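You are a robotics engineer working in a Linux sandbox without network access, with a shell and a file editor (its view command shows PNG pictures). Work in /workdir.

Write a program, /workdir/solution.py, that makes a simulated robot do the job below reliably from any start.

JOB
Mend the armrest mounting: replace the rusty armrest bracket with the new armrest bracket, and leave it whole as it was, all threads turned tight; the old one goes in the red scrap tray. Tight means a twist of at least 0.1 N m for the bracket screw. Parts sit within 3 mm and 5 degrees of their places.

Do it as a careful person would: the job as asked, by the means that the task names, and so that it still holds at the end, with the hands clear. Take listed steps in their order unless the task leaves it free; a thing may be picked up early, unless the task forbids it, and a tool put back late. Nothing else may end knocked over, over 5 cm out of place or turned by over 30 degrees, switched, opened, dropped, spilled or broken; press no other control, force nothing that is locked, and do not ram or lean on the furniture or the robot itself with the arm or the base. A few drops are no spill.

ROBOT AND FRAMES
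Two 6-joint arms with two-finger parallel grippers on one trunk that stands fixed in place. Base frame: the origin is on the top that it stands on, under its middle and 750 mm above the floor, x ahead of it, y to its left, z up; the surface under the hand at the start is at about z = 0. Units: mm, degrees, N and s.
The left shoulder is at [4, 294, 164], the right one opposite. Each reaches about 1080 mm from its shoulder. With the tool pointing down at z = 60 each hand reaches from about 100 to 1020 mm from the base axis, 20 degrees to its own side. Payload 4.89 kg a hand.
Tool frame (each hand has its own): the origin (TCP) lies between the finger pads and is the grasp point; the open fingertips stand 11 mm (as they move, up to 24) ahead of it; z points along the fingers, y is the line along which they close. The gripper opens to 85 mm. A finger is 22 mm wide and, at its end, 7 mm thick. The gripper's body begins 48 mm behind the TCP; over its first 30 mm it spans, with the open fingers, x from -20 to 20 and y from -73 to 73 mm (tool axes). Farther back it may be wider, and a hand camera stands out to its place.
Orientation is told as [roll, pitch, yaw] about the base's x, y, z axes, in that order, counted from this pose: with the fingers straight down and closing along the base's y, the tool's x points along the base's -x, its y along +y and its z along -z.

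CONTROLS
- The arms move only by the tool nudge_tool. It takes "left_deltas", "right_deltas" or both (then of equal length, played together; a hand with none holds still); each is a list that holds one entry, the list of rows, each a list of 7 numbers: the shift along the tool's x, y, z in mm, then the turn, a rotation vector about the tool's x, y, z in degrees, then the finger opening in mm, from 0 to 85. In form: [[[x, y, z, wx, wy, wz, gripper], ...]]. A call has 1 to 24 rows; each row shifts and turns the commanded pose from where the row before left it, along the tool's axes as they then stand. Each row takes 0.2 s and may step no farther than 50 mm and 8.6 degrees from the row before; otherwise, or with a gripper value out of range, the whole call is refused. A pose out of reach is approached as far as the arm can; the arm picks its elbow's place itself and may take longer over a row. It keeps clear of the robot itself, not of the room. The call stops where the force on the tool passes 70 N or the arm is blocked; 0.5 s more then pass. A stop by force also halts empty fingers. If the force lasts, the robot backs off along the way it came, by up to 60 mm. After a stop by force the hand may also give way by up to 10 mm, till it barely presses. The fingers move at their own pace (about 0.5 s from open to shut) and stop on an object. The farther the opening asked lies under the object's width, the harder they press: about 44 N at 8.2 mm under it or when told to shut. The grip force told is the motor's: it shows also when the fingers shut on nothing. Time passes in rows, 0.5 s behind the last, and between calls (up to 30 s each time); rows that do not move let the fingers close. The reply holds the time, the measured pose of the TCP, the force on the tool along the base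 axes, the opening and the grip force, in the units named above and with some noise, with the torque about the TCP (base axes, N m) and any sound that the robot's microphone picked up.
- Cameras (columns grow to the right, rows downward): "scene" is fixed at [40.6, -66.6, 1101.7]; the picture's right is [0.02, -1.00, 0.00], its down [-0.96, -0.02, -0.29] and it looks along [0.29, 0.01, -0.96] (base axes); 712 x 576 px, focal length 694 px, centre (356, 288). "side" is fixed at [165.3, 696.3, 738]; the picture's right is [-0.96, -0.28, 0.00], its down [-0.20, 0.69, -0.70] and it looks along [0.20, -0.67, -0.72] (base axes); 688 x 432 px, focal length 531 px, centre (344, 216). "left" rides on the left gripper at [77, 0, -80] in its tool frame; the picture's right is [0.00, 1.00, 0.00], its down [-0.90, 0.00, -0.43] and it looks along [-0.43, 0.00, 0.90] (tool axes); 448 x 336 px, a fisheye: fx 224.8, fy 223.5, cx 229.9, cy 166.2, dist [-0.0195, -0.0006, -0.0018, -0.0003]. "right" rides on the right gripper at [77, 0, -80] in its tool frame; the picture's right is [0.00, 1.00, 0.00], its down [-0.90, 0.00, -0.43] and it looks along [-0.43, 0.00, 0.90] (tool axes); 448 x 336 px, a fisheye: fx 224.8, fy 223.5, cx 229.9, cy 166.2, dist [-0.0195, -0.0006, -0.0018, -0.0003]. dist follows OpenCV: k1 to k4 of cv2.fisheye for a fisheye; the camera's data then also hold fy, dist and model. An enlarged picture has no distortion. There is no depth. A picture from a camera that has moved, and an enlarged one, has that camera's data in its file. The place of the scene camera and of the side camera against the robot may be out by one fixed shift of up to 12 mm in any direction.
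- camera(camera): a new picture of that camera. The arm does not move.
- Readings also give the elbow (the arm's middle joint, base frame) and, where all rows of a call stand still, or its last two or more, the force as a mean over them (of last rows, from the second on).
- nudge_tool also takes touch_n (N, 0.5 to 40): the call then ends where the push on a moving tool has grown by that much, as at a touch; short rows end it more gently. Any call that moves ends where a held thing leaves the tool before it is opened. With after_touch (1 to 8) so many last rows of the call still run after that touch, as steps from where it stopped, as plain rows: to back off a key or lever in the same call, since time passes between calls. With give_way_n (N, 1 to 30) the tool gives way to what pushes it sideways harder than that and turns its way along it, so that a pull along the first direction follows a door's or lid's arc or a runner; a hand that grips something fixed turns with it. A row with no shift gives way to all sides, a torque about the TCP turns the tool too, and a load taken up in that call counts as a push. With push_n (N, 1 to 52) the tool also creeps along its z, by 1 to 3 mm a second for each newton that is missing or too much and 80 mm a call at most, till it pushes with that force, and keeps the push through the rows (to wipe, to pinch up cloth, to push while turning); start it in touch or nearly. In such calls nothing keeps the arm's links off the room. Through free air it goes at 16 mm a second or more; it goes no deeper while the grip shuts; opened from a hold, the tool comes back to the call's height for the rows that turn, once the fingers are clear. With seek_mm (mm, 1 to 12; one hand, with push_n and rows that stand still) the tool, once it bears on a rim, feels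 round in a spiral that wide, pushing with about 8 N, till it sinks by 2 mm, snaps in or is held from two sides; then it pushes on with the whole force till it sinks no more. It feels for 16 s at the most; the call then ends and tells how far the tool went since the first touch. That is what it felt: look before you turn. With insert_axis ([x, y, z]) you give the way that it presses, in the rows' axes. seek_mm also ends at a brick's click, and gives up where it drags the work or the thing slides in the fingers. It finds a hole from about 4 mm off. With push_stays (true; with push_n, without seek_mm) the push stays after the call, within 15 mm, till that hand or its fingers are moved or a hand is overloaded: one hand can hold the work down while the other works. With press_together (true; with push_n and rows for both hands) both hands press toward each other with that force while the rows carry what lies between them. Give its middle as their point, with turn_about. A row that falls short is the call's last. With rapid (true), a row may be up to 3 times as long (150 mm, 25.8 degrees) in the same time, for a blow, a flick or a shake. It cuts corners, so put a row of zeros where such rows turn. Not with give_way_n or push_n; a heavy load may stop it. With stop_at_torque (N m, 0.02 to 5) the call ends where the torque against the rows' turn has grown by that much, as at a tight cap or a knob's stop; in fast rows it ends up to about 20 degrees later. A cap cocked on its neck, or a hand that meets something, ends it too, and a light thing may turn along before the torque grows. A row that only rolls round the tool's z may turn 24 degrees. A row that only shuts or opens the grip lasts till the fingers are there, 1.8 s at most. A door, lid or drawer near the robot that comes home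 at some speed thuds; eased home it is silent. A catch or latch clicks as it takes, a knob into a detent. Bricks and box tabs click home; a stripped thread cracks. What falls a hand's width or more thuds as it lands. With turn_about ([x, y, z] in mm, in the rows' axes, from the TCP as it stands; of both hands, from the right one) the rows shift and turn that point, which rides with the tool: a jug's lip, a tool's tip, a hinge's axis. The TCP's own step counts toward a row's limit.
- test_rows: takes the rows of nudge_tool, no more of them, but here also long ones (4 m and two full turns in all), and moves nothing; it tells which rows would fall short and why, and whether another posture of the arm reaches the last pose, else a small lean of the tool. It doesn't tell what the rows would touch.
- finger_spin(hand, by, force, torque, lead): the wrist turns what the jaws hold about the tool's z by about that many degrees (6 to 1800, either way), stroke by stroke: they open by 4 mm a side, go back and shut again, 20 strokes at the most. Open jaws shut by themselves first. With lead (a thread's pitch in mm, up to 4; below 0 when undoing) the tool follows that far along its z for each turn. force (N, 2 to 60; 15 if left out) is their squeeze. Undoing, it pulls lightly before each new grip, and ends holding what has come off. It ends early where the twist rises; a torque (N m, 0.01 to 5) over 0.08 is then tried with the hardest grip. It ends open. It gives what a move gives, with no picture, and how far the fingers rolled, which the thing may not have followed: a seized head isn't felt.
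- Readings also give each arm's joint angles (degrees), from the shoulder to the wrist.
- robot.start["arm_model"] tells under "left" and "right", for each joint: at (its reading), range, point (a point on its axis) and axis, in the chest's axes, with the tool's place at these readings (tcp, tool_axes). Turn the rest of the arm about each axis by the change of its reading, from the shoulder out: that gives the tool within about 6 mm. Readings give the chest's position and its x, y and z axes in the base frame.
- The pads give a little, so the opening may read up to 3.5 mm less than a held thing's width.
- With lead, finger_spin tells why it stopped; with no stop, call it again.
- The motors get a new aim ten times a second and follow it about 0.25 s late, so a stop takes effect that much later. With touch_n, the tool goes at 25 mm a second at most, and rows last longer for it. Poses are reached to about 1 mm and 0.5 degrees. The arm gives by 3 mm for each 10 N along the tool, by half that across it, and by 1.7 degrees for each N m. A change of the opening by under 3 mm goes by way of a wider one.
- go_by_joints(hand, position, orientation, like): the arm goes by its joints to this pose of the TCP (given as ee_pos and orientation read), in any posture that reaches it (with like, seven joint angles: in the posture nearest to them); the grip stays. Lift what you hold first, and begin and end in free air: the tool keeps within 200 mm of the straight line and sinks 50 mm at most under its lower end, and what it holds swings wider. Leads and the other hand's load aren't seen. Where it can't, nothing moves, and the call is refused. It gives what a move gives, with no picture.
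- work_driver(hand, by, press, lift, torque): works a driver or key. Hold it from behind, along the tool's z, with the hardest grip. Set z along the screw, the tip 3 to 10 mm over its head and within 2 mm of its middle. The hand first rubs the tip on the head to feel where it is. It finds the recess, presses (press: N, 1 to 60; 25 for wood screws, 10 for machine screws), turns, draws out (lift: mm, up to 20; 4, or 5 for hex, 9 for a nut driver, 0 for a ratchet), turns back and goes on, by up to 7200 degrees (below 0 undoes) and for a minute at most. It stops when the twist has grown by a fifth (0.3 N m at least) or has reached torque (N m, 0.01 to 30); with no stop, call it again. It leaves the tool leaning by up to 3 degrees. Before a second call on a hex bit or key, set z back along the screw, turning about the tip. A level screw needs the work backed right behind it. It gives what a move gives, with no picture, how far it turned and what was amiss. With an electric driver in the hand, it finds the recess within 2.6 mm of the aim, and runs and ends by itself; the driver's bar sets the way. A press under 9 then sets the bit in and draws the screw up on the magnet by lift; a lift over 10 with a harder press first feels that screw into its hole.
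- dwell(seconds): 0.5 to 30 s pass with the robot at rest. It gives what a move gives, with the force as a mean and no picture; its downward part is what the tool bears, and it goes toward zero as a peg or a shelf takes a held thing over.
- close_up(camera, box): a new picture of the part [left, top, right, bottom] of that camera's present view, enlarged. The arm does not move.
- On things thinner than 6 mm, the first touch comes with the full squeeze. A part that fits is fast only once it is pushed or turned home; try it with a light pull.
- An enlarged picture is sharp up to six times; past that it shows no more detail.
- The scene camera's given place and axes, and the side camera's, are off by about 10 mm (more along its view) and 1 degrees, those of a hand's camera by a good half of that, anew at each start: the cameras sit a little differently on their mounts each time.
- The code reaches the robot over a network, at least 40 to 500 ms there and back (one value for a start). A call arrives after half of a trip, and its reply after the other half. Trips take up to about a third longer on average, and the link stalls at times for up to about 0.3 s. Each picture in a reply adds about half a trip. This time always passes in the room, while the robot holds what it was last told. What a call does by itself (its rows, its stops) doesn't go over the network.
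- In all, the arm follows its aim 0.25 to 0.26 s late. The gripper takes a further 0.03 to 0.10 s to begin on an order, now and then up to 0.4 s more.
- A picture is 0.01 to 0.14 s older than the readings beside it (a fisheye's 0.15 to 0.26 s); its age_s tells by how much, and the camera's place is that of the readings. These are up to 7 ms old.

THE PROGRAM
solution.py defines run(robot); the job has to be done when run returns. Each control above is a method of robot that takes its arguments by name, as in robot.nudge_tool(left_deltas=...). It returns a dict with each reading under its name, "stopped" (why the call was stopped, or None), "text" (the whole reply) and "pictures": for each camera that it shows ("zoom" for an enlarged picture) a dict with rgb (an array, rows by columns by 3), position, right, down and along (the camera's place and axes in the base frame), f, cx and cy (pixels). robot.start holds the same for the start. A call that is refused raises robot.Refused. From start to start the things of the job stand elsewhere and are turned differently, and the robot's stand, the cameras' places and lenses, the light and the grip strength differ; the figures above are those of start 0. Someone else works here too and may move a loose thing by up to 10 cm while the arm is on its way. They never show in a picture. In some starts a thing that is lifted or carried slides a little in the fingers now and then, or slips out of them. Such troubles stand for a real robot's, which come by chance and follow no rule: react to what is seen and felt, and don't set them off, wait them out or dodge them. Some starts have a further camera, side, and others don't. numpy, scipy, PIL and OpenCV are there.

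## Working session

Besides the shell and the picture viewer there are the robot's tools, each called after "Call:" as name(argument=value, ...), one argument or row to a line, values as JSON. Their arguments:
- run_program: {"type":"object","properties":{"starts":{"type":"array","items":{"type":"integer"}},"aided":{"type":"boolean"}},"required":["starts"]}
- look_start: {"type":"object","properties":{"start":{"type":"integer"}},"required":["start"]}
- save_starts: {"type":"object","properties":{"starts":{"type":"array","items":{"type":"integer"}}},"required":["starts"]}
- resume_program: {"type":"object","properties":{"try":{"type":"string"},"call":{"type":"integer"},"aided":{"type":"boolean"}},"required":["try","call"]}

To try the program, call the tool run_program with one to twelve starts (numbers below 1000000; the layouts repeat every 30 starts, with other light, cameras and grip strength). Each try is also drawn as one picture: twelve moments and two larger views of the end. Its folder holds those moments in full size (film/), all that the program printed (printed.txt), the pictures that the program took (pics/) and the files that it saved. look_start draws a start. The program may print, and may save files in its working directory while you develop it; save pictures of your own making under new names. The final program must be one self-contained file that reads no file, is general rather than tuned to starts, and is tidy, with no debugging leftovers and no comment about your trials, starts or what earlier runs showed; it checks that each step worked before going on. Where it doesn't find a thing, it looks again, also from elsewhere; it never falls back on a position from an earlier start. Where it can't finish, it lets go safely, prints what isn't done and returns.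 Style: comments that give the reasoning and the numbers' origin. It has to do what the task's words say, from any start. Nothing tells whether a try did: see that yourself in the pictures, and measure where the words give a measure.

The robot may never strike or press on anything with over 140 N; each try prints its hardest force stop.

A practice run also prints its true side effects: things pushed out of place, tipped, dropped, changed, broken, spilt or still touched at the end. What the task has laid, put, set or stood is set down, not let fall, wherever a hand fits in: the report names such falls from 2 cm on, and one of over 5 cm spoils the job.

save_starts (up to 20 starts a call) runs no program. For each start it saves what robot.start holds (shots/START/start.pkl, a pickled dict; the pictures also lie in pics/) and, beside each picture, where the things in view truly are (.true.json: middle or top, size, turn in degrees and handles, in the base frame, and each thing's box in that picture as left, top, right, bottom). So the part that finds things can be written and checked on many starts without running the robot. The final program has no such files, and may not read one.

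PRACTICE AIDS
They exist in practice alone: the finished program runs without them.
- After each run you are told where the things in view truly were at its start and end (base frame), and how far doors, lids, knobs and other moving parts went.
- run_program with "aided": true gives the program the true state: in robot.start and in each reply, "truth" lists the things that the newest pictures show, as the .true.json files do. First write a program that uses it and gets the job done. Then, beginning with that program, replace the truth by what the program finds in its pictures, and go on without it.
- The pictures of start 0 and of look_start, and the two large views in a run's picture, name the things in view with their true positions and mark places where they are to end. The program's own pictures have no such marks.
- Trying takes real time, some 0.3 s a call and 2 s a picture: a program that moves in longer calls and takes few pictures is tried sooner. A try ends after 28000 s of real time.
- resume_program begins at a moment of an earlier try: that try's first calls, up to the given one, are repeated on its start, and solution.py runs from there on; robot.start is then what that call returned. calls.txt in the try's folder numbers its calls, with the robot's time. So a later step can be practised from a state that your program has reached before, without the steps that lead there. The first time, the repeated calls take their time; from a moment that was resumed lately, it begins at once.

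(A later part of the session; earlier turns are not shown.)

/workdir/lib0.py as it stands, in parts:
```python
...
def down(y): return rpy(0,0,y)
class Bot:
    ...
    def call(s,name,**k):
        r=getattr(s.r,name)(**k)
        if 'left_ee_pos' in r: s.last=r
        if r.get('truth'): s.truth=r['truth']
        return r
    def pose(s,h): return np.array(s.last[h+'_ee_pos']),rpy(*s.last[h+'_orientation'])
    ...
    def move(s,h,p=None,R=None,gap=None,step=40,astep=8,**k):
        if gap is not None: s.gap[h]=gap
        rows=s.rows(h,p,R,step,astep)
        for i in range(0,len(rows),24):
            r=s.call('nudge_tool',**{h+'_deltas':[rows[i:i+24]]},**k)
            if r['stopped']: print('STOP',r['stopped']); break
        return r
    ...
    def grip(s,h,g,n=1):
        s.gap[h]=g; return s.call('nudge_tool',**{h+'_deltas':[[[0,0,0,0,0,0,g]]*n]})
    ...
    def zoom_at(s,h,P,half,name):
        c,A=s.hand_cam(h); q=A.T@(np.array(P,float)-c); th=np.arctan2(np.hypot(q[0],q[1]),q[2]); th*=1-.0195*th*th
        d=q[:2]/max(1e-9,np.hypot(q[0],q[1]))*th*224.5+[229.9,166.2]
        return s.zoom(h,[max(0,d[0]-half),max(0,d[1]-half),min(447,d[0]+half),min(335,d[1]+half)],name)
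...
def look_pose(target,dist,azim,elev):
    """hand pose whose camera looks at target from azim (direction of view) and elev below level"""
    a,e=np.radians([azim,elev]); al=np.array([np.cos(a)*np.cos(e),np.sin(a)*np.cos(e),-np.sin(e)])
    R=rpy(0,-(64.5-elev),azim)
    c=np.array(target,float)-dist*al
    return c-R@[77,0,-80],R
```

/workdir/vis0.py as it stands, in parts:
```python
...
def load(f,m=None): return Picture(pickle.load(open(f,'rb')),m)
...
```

Call:
run_program(
  starts=[0],
  aided=true,
)

```text
start 0: the program ran to its end; ended at 455 s after 221 calls; force stops 0; side effects: ts drivers power is still touched; picture: runs/019_start0/film.png
truly, at the start (base frame, mm): armrest bracket middle [304.0, 89.0, 37.0], turned -105.0 degrees; armrest bracket middle [405.0, -430.0, 79.0], turned 90.0 degrees; screw cover middle [405.0, -95.0, 84.0], turned -90.0 degrees; screw cover middle [405.0, -405.0, 84.0], turned -90.0 degrees; rusty armrest bracket middle [405.0, -70.0, 79.0], turned -90.0 degrees; scrap top [243.0, 256.0, 4.0], turned -90.0 degrees; typist seat middle [405.0, -250.0, 43.0], turned -90.0 degrees; seat leaflet middle [628.0, 211.0, 133.0], turned -91.0 degrees; screw block middle [465.0, 90.0, 6.0], turned -90.0 degrees; bracket rest middle [304.0, 89.0, 14.0], turned -105.0 degrees; electric cross screwdriver middle [263.0, 429.0, 159.0], turned 15.0 degrees; cross screwdriver middle [344.0, 450.0, 101.0], turned 15.0 degrees; red scrap tray middle [243.0, 256.0, 13.0], turned -90.0 degrees
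truly, at the end (base frame, mm): armrest bracket middle [304.0, 89.0, 37.0], turned -105.0 degrees; armrest bracket middle [405.0, -430.0, 79.0], turned 90.0 degrees; bracket screw middle [339.0, -95.0, 71.0], turned 103.0 degrees; bracket screw middle [405.0, -95.0, 74.0], turned 105.0 degrees; screw cover middle [444.0, -205.0, 79.0], turned -90.0 degrees; screw cover middle [405.0, -405.0, 84.0], turned -90.0 degrees; rusty armrest bracket middle [405.0, -70.0, 79.0], turned -90.0 degrees; scrap top [243.0, 256.0, 4.0], turned -90.0 degrees; electric cross screwdriver middle [344.0, -93.0, 244.0], turned 0.0 degrees; way bar (green end pushed in: it drives in; red: o middle [342.0, -99.0, 194.0], slid to 5.0 (shut -5.0, open 5.0); electric cross screwdriver shaft middle [340.0, -94.0, 140.0], turned to -9172.9 degrees (shut 0.0, open 360.0); typist seat middle [405.0, -250.0, 43.0], turned -90.0 degrees; bracket rest middle [304.0, 89.0, 14.0], turned -105.0 degrees; screw block middle [465.0, 90.0, 6.0], turned -90.0 degrees
truly, parts that move: way bar (green end pushed in: it drives in; red: o slides from -5 (shut) to 5 (open) mm: -5 at the start, -5 to 5 on the way, 5 at the end; electric cross screwdriver shaft turns from 0 (shut) to 360 (open) degrees: 0 at the start, -9172.9 to 0 on the way, -9172.9 at the end
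.1, 329.7] [0.3, -80.0, 44.5] F [0.9, -0.4, 0.0] T [-0.02, 0.01, 0.03] gap 85.2 0.1 stop: None
[-5.0]
bar t 348.8 [436.2, 24.5, 329.8] [0.3, -80.0, 44.5] F [-0.3, 0.7, -0.1] T [0.03, -0.01, 0.02] gap 85.2 0.1 stop: None
 t 348.8 [420.0, 39.6, 430.7] [0.1, 0.0, 44.9] F [-0.2, 0.7, -3.4] T [-0.02, 0.0, -0.02] gap 42.2 44.1 stop: None
   > heard: click
[5.0]
bar t 350.7 [435.0, 24.5, 330.7] [0.3, -80.0, 45.0] F [0.4, 0.0, -0.6] T [0.0, -0.01, 0.02] gap 85.2 0.1 stop: None
 t 350.7 [420.0, 39.6, 430.6] [0.1, 0.0, 44.9] F [0.8, -0.8, -2.9] T [0.04, 0.02, -0.02] gap 42.2 43.7 stop: None
[5.0]
aim err [ 0.  0. -8.]
STOP stopped in row 9 (left hand): the force on the tool changed by as much as was asked; the commanded pose now lies on the row's line, as far along as the tool got
touch t 367.8 [339.5, -95.0, 278.9] [0.5, 0.3, -0.2] F [0.0, 0.8, -2.4] T [0.04, -0.02, 0.0] gap 42.2 44.0 stop: stopped in row 9 (left hand): the force on the tool changed by as much as was asked; the commanded pose now lies on the row's line, as far along as the tool got
push t 369.4 [338.8, -95.6, 277.0] [0.4, 0.1, -0.1] F [1.0, 2.8, 11.4] T [0.87, -0.15, 0.08] gap 42.2 43.8 stop: None
push t 371.0 [339.2, -95.4, 276.8] [0.1, -0.1, 0.0] F [0.8, 0.1, 7.7] T [0.04, -0.13, 0.33] gap 42.2 43.9 stop: None
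push t 372.6 [338.8, -95.7, 276.6] [0.0, -0.3, -0.2] F [2.1, -1.5, -0.4] T [-0.47, -0.82, -0.02] gap 42.2 43.7 stop: None
push t 374.3 [339.0, -95.7, 277.2] [-0.1, -0.2, -0.1] F [2.2, 2.0, 10.5] T [0.55, -0.39, 0.06] gap 42.2 43.5 stop: None
push t 375.9 [338.6, -95.3, 276.1] [-0.2, -0.2, -0.1] F [1.1, -1.5, -0.9] T [-0.42, -0.26, -0.03] gap 42.2 43.5 stop: None
push t 377.5 [338.8, -95.5, 276.3] [-0.1, -0.1, -0.1] F [1.6, -0.7, 6.9] T [0.06, -0.47, -0.02] gap 42.2 43.6 stop: None
push t 379.1 [338.5, -95.8, 274.9] [-0.1, -0.3, -0.1] F [1.1, 1.5, 6.4] T [-0.01, -0.23, 0.14] gap 42.2 43.5 stop: None
push t 380.7 [338.9, -95.3, 274.7] [-0.1, -0.1, -0.1] F [-0.1, -0.4, 2.7] T [0.02, 0.04, 0.03] gap 42.2 43.7 stop: None
   screws [([339.0, -95.0, 71.0], 0)]
[{'name': 'scrap', 'top': [243.0, 256.0, 4.0], 'size': [134.0, 214.0], 'yaw': -90.0}]
   screws [([339.0, -95.0, 71.0], -177.0, 0)]
wd t 452.9 [345.8, -92.4, 266.4] [-0.8, 0.7, 0.1] F [0.0, -1.0, -2.9] T [0.01, -0.02, -0.01] gap 42.2 44.1 stop: the bit climbs out: the screw is home, or wants a harder push
   > turned: 0.0
   > stopped: the bit climbs out: the screw is home, or wants a harder push
   screws [([339.0, -95.0, 71.0], 103.0, 0)]
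```

```bash
cd /workdir; cut -c1-200 runs/019_start0/printed.txt | grep -v '^STOP stopped in row.*changed' | grep -v '^bar\|^ t \|^\[-\?5' | head -75
```

```text
{'at': [23.95, 1.53, 0.0, 86.91, 88.44, 89.99, 23.97], 'range': [[-170.0, 170.0], [-95.0, 112.0], [0.0, 0.0], [2.0, 164.0], [-66.0, 273.0], [-170.0, 170.0], [-175.0, 175.0]], 'point': [[60.0, 420.0, 0
spin 0.1 t 39.5 [470.0, -94.6, 99.8] [-0.2, -0.2, -9.0] F [0.1, -0.2, 0.2] T [0.0, 0.02, 0.0] gap 17.5 0.0 stop: the twist at the wrist rose to the torque asked for
   > fingers rolled: 2.0
   > strokes: 2
   > stopped: the twist at the wrist rose to the torque asked for
   screws [([471.0, -95.0, 72.0], -98.0, 0)]
spin 0.15 t 62.6 [470.8, -94.6, 99.7] [-0.1, 0.1, -44.6] F [0.1, 0.4, -1.0] T [0.03, 0.02, -0.01] gap 13.3 0.0 stop: the twist at the wrist rose to the torque asked for
   > fingers rolled: 37.0
   > strokes: 2
   > stopped: the twist at the wrist rose to the torque asked for
   screws [([471.0, -95.0, 72.0], -109.0, 0)]
spin 0.2 t 75.1 [470.9, -94.4, 99.6] [0.0, 0.5, -99.8] F [0.1, -0.2, 0.0] T [-0.01, -0.03, 0.03] gap 16.2 0.0 stop: None
   > fingers rolled: 100.0
   > strokes: 2
   screws [([471.0, -95.0, 72.0], -112.0, 0)]
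spin 0.3 t 88.6 [471.1, -94.1, 99.4] [-0.1, -0.3, -100.1] F [0.0, -0.7, -0.3] T [0.02, 0.01, 0.02] gap 16.0 0.0 stop: None
   > fingers rolled: 100.0
   > strokes: 2
   screws [([471.0, -95.0, 71.0], -113.0, 0)]
spin 0.45 t 100.0 [470.6, -95.1, 99.6] [0.3, 0.2, -100.0] F [0.6, 0.1, 0.6] T [-0.01, -0.03, 0.01] gap 16.0 0.0 stop: None
   > fingers rolled: 100.0
   > strokes: 2
   screws [([471.0, -95.0, 72.0], -113.0, 0)]
undo t 115.9 [405.0, -94.3, 103.2] [0.3, 0.0, -60.3] F [0.7, 0.4, 1.7] T [0.02, 0.01, 0.03] gap 0.1 33.9 stop: stopped in row 8 (left hand): the held thing left the tool; the commanded pose is now the
undo t 124.6 [404.9, -95.1, 101.3] [0.2, -0.1, 106.5] F [0.4, 2.1, 3.6] T [0.03, 0.01, -0.03] gap 10.3 43.9 stop: None
undo t 134.6 [404.8, -94.8, 101.7] [-0.4, 0.4, 106.4] F [-1.1, 0.5, 2.4] T [0.0, -0.01, -0.02] gap 10.3 44.2 stop: None
undo t 144.8 [405.0, -95.5, 101.5] [0.1, 0.1, 106.0] F [-0.2, 1.9, 3.4] T [-0.05, 0.04, 0.03] gap 10.3 43.1 stop: None
undo t 154.2 [404.9, -95.2, 101.0] [0.1, 0.2, 106.7] F [0.4, -2.9, -0.6] T [-0.02, -0.03, -0.01] gap 10.5 43.7 stop: None
undo t 162.7 [405.1, -95.0, 101.3] [0.1, 0.0, 106.4] F [0.9, 0.3, 0.7] T [0.0, 0.05, -0.02] gap 10.8 43.3 stop: None
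undo t 172.7 [404.8, -94.9, 101.4] [-0.1, 0.1, 106.5] F [2.3, -0.3, 2.3] T [-0.01, -0.07, 0.02] gap 10.7 43.8 stop: None
undo t 182.8 [405.1, -94.8, 101.3] [0.0, 0.1, 106.5] F [-0.8, -0.6, 2.9] T [-0.02, 0.0, 0.0] gap 10.9 43.5 stop: None
   screws [([405.0, -95.0, 78.0], -18.0, 0)]
lifted t 189.6 [405.1, -95.4, 120.0] [0.4, 0.1, 0.3] F [0.0, -0.5, -0.3] T [0.01, -0.01, 0.0] gap 10.6 43.9 stop: None
   screws [([405.0, -95.0, 95.0], -17.0, 1)]
in t 193.3 [405.2, -94.8, 102.3] [0.0, -0.1, 0.0] F [-0.5, -0.1, 0.3] T [-0.01, 0.01, 0.01] gap 10.6 43.5 stop: stopped in row 10 (left hand): the force on the tool changed by as much as was asked; th
do t 201.9 [405.6, -94.9, 99.7] [0.1, -0.3, 166.1] F [-2.0, 3.4, 5.2] T [0.18, 0.07, 0.0] gap 10.8 44.1 stop: None
-150.4
do t 212.4 [405.8, -94.8, 100.1] [0.3, -0.2, 166.6] F [-0.3, -0.8, 0.0] T [0.13, 0.04, -0.02] gap 10.6 43.9 stop: None
-149.9
do t 222.3 [404.9, -94.7, 99.5] [0.0, 0.1, -153.0] F [0.4, 0.3, -0.4] T [0.02, 0.0, 0.03] gap 10.7 43.4 stop: stopped in row 13 (left hand): the torque grew by the amount asked; the commanded pose is 
-109.3
   screws [([405.0, -95.0, 75.0], -155.0, 0)]
spin t 289.5 [404.8, -94.8, 99.4] [0.0, 0.0, -33.9] F [0.5, 0.4, 0.1] T [0.01, -0.03, 0.01] gap 16.2 0.0 stop: None
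   > fingers rolled: 360.0
   > strokes: 9
   screws [([405.0, -95.0, 74.0], 105.0, 0)]
undo t 304.5 [340.0, -94.3, 103.6] [-0.1, 0.2, 102.1] F [1.7, 0.9, 5.1] T [-0.03, -0.04, 0.03] gap 0.4 34.2 stop: None
   screws [([339.0, -95.0, 72.0], -161.0, 0)]
grip t 321.9 [263.1, 428.2, 207.2] [0.1, 0.3, 15.3] F [0.4, 0.1, 0.5] T [0.02, -0.02, 0.03] gap 42.2 43.8 stop: None
lift t 325.7 [261.9, 430.6, 409.7] [0.1, 0.3, 15.3] F [0.2, -0.5, -3.0] T [-0.01, -0.01, -0.02] gap 42.2 44.0 stop: None
fork t 341.9 [419.5, 40.1, 329.7] [0.3, -80.0, 44.5] F [0.9, -0.4, 0.0] T [-0.02, 0.01, 0.03] gap 85.2 0.1 stop: None
   > heard: click
aim err [ 0.  0. -8.]
touch t 367.8 [339.5, -95.0, 278.9] [0.5, 0.3, -0.2] F [0.0, 0.8, -2.4] T [0.04, -0.02, 0.0] gap 42.2 44.0 stop: stopped in row 9 (left hand): the force on the tool changed by as much as was asked; th
push t 369.4 [338.8, -95.6, 277.0] [0.4, 0.1, -0.1] F [1.0, 2.8, 11.4] T [0.87, -0.15, 0.08] gap 42.2 43.8 stop: None
push t 371.0 [339.2, -95.4, 276.8] [0.1, -0.1, 0.0] F [0.8, 0.1, 7.7] T [0.04, -0.13, 0.33] gap 42.2 43.9 stop: None
push t 372.6 [338.8, -95.7, 276.6] [0.0, -0.3, -0.2] F [2.1, -1.5, -0.4] T [-0.47, -0.82, -0.02] gap 42.2 43.7 stop: None
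push t 374.3 [339.0, -95.7, 277.2] [-0.1, -0.2, -0.1] F [2.2, 2.0, 10.5] T [0.55, -0.39, 0.06] gap 42.2 43.5 stop: None
push t 375.9 [338.6, -95.3, 276.1] [-0.2, -0.2, -0.1] F [1.1, -1.5, -0.9] T [-0.42, -0.26, -0.03] gap 42.2 43.5 stop: None
push t 377.5 [338.8, -95.5, 276.3] [-0.1, -0.1, -0.1] F [1.6, -0.7, 6.9] T [0.06, -0.47, -0.02] gap 42.2 43.6 stop: None
push t 379.1 [338.5, -95.8, 274.9] [-0.1, -0.3, -0.1] F [1.1, 1.5, 6.4] T [-0.01, -0.23, 0.14] gap 42.2 43.5 stop: None
push t 380.7 [338.9, -95.3, 274.7] [-0.1, -0.1, -0.1] F [-0.1, -0.4, 2.7] T [0.02, 0.04, 0.03] gap 42.2 43.7 stop: None
   screws [([339.0, -95.0, 71.0], 0)]
[{'name': 'scrap', 'top': [243.0, 256.0, 4.0], 'size': [134.0, 214.0], 'yaw': -90.0}]
   screws [([339.0, -95.0, 71.0], -177.0, 0)]
wd t 452.9 [345.8, -92.4, 266.4] [-0.8, 0.7, 0.1] F [0.0, -1.0, -2.9] T [0.01, -0.02, -0.01] gap 42.2 44.1 stop: the bit climbs out: the screw is home, or wants a harder push
   > turned: 0.0
   > stopped: the bit climbs out: the screw is home, or wants a harder push
   screws [([339.0, -95.0, 71.0], 103.0, 0)]
```

```bash
cd /workdir; python3 - <<'E'
import pickle,json,glob,numpy as np
zs={}
for s in range(30):
    for f in glob.glob(f'shots/{s}/pics/*.true.json'):
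        T=json.load(open(f)); T=T if isinstance(T,list) else T.get('things',T)
        for t in T:
            if 'centre' in t: zs.setdefault(t['name'],{})[s]=(*t['centre'],t['yaw'])
for k,v in zs.items():
    a=np.array(list(v.values())); print(k,len(v),a.min(0),a.max(0))
st=[pickle.load(open(f'shots/{s}/start.pkl','rb')) for s in range(30)]
for k in ('left_ee_pos','right_ee_pos','chest position','left_orientation'):
    a=np.array([s[k] for s in st]); print(k,a.min(0),a.max(0))
print(st[0]['arm_model']['left']); print(st[0].keys())
p=pickle.load(open('runs/014_start0/c0.pkl','rb')); print({k:v for k,v in p.items() if k not in('rgb','last','truth')})
print({k:v for k,v in st[3]['pictures']['left'].items() if k!='rgb'})
T={s:{k:zs[k].get(s) for k in zs} for s in range(30)}
pickle.dump(T,open('layouts.pkl','wb'))
E
```

```text
Traceback (most recent call last):
  File "<stdin>", line 7, in <module>
KeyError: 'yaw'
```

```bash
cd /workdir; python3 - <<'E'
import pickle,json,glob,numpy as np
zs={}
for s in range(30):
    for f in glob.glob(f'shots/{s}/pics/*.true.json'):
        T=json.load(open(f)); T=T if isinstance(T,list) else T.get('things',T)
        for t in T:
            if 'centre' in t and 'yaw' in t:
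                n=t['name']
                if n=='armrest bracket' and t['centre'][1]<-200: continue
                if n=='screw cover' and t['centre'][1]<-200: continue
                zs.setdefault(n,{})[s]=(*t['centre'],t['yaw'])
for k,v in zs.items():
    a=np.array(list(v.values())); print(k,len(v),a.min(0),a.max(0))
st=[pickle.load(open(f'shots/{s}/start.pkl','rb')) for s in range(30)]
for k in ('left_ee_pos','right_ee_pos','chest position','left_orientation'):
    a=np.array([s[k] for s in st]); print(k,a.min(0),a.max(0))
print(st[0]['arm_model']['left'])
p=pickle.load(open('runs/014_start0/c0.pkl','rb')); print({k:v for k,v in p.items() if k not in('rgb','last','truth')})
print({k:v for k,v in st[3]['pictures']['left'].items() if k!='rgb'})
T={s:{k:zs[k].get(s) for k in zs} for s in range(30)}
pickle.dump(T,open('layouts.pkl','wb'))
E
```

```text
armrest bracket 30 [ 153.   49.   37. -129.] [336. 224.  37. -54.]
screw cover 30 [305. -95.  84. -90.] [405.   5.  84. -90.]
rusty armrest bracket 30 [305. -70.  79. -90.] [405.  30.  79. -90.]
typist seat 30 [ 305. -250.   43.  -90.] [ 405. -150.   43.  -90.]
seat leaflet 30 [530. 206. 133. -95.] [628. 389. 133. -85.]
screw block 30 [365.  90.   6. -90.] [465. 190.   6. -90.]
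bracket rest 16 [ 233.   76.   14. -129.] [336. 224.  14. -63.]
electric cross screwdriver 16 [262. 362. 159. -15.] [350. 557. 159.  15.]
cross screwdriver 24 [261. 356. 101. -15.] [442. 562. 101.  15.]
red scrap tray 21 [ 243.  246.   13. -112.] [362. 410.  13. -77.]
tool block 7 [305. 412.  35. -11.] [386. 551.  35.   5.]
left_ee_pos [460.4  71.4 270.9] [649.9 392.6 375.4]
right_ee_pos [ 494.4 -510.2  268.8] [ 655.4 -145.8  372.1]
chest position [ -0.3  -0.2 163.8] [  0.2   0.3 164.2]
left_orientation [0. 0. 0.] [0.  0.  0.1]
{'at': [23.95, 1.53, 0.0, 86.91, 88.44, 89.99, 23.97], 'range': [[-170.0, 170.0], [-95.0, 112.0], [0.0, 0.0], [2.0, 164.0], [-66.0, 273.0], [-170.0, 170.0], [-175.0, 175.0]], 'point': [[60.0, 420.0, 0.0], [4.0, 293.9, 0.0], [4.0, 293.9, 0.0], [67.5, 409.0, 424.9], [425.7, 249.9, 435.5], [374.1, 133.8, 435.5], [465.5, 93.2, 335.5]], 'axis': [[0.0, 0.0, -1.0], [0.406, 0.9139, 0.0], [0.0, 0.0, 0.0], [0.406, 0.9139, 0.0], [-0.406, -0.9139, 0.0], [0.9139, -0.406, 0.0], [0.0001, 0.0001, 1.0]], 'slides': [False, False, False, False, False, False, False], 'tcp': [465.5, 93.2, 193.5], 'tool_axes': [[-1.0, -0.0004, 0.0001], [-0.0004, 1.0, -0.0001], [-0.0001, -0.0001, -1.0]]}
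{'position': array([322.6,  90.5, 307.8]), 'right': array([ 4.0e-04,  1.0e+00, -2.6e-03]), 'down': array([9.024e-01, 8.000e-04, 4.310e-01]), 'along': array([ 0.431 , -0.0025, -0.9024]), 'f': 1031.8, 'cx': 228.4, 'cy': 219.9, 'age_s': 0.219}
{'position': array([390.2,  83. , 439.4]), 'right': array([ 2.4e-03,  1.0e+00, -1.0e-04]), 'down': array([ 0.9028, -0.002 ,  0.4301]), 'along': array([ 0.4301, -0.0011, -0.9028]), 'f': 224.8, 'cx': 229.9, 'cy': 166.2, 'fy': 223.5, 'dist': array([-0.0195, -0.0006, -0.0018, -0.0003]), 'model': 'fisheye', 'age_s': 0.179}
```

```bash
cd /workdir; cat > e6.py <<'E'
L='left'; Rt='right'
def upd(b):
    if not hasattr(b,'T'): b.T={}
    for t in b.truth or []:
        if 'centre' in t and (t['name']!='armrest bracket' or t['centre'][1]>-200) and (t['name']!='screw cover' or t['centre'][1]>-200): b.T[t['name'][:32]]=t
def look(b,P,half,name,h=L):
    b.grip(h,b.gap[h]); b.zoom_at(h,P,half,name); upd(b)
def over(b,p,R,z):
    q,Q=b.pose(L); b.move(L,[q[0],q[1],max(z,q[2])],step=50); b.move(L,[p[0],p[1],max(z,q[2])],R,step=50); b.move(L,np.array(p,float),R,step=40)
    q,Q=b.pose(L); e=np.linalg.norm(q-p); a=np.degrees(Rot.from_matrix(Q.T@R).magnitude())
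    if e>4 or a>2: print('MISS',np.round(p),round(e),round(a),b.last['left_joint angles'])
def run(robot):
    b=Bot(robot); upd(b)
    q,Q=b.pose(L); b.move(L,[q[0],q[1],420],step=50)
    b.move(Rt,[480,-480,400],down(0),step=50)
    for k,P in enumerate([(330,480,100),(330,220,0),(360,-50,70)]):
        p,R=look_pose(P,520-P[2]*.5,0,75); over(b,p,R,400); look(b,P,100,'s%d'%k)
    K=b.T['screw block']['centre'][:2]
    V=[(0,64.5,330,0),(0,64.5,190,0),(-80,64.5,210,45),(-80,85,210,-45),(0,45,230,50),(80,64.5,210,-45),(80,85,300,0)]
    for k,(az,el,d,side) in enumerate(V):
        p,R=look_pose([*K,12],d,az,el); p=p+R[:,1]*side
        over(b,p,R,0); look(b,[*K,12],13000/d+8,'c%d'%k)
    C=b.T['screw cover']['centre']; b.gap[L]=55
    over(b,[C[0]+30,C[1],200],down(0),200); look(b,[C[0],C[1],85],110,'cover1')
    over(b,[C[0],C[1],140],down(0),140); look(b,[C[0]-20,C[1],85],150,'cover2')
    t=b.T['armrest bracket']; y=t['yaw']+180; d=np.array([np.cos(np.radians(y)),np.sin(np.radians(y))]); N=np.array(t['centre'][:2])+36*d; b.gap[L]=70
    over(b,[*N,170],down(y),200); look(b,[*(N-40*d),33],110,'new1')
    over(b,[*N,105],down(y),105); look(b,[*(N-45*d),33],150,'new2'); print('new',t['centre'],y,b.last['left_joint angles'])
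    t=b.T['red scrap tray']; over(b,[t['centre'][0],t['centre'][1]+36,230],down(90),230); look(b,t['centre'],130,'tray')
    t=b.T.get('electric cross screwdriver'); print('driver',t)
    if t:
        over(b,[*t['centre'][:2],320],down(t['yaw']),340); look(b,[*t['centre'][:2],190],60,'driver1')
        over(b,[*t['centre'][:2],265],down(t['yaw']),265); look(b,[*t['centre'][:2],190],80,'driver2')
    pickle.dump(b.T,open('T.pkl','wb'))
    over(b,[400,0,300],down(0),340)
    rng=np.random.default_rng(int(abs(robot.start['left_ee_pos'][0])*10)); log=[]
    for i in range(16):
        d=rng.normal(size=3); d*=[.3,1,3,10][i%4]/np.linalg.norm(d); p0,R0_=b.pose(L)
        r=b.call('nudge_tool',left_deltas=[[[*map(float,d),0,0,0,70]]]); p1,R1=b.pose(L); log.append((d,R0_.T@(p1-p0),Rot.from_matrix(R0_.T@R1).as_rotvec(degrees=True),p1,R1))
    pickle.dump(log,open('moves.pkl','wb'))
E
cat lib0.py e6.py > solution.py
```

```text
(no output)
```

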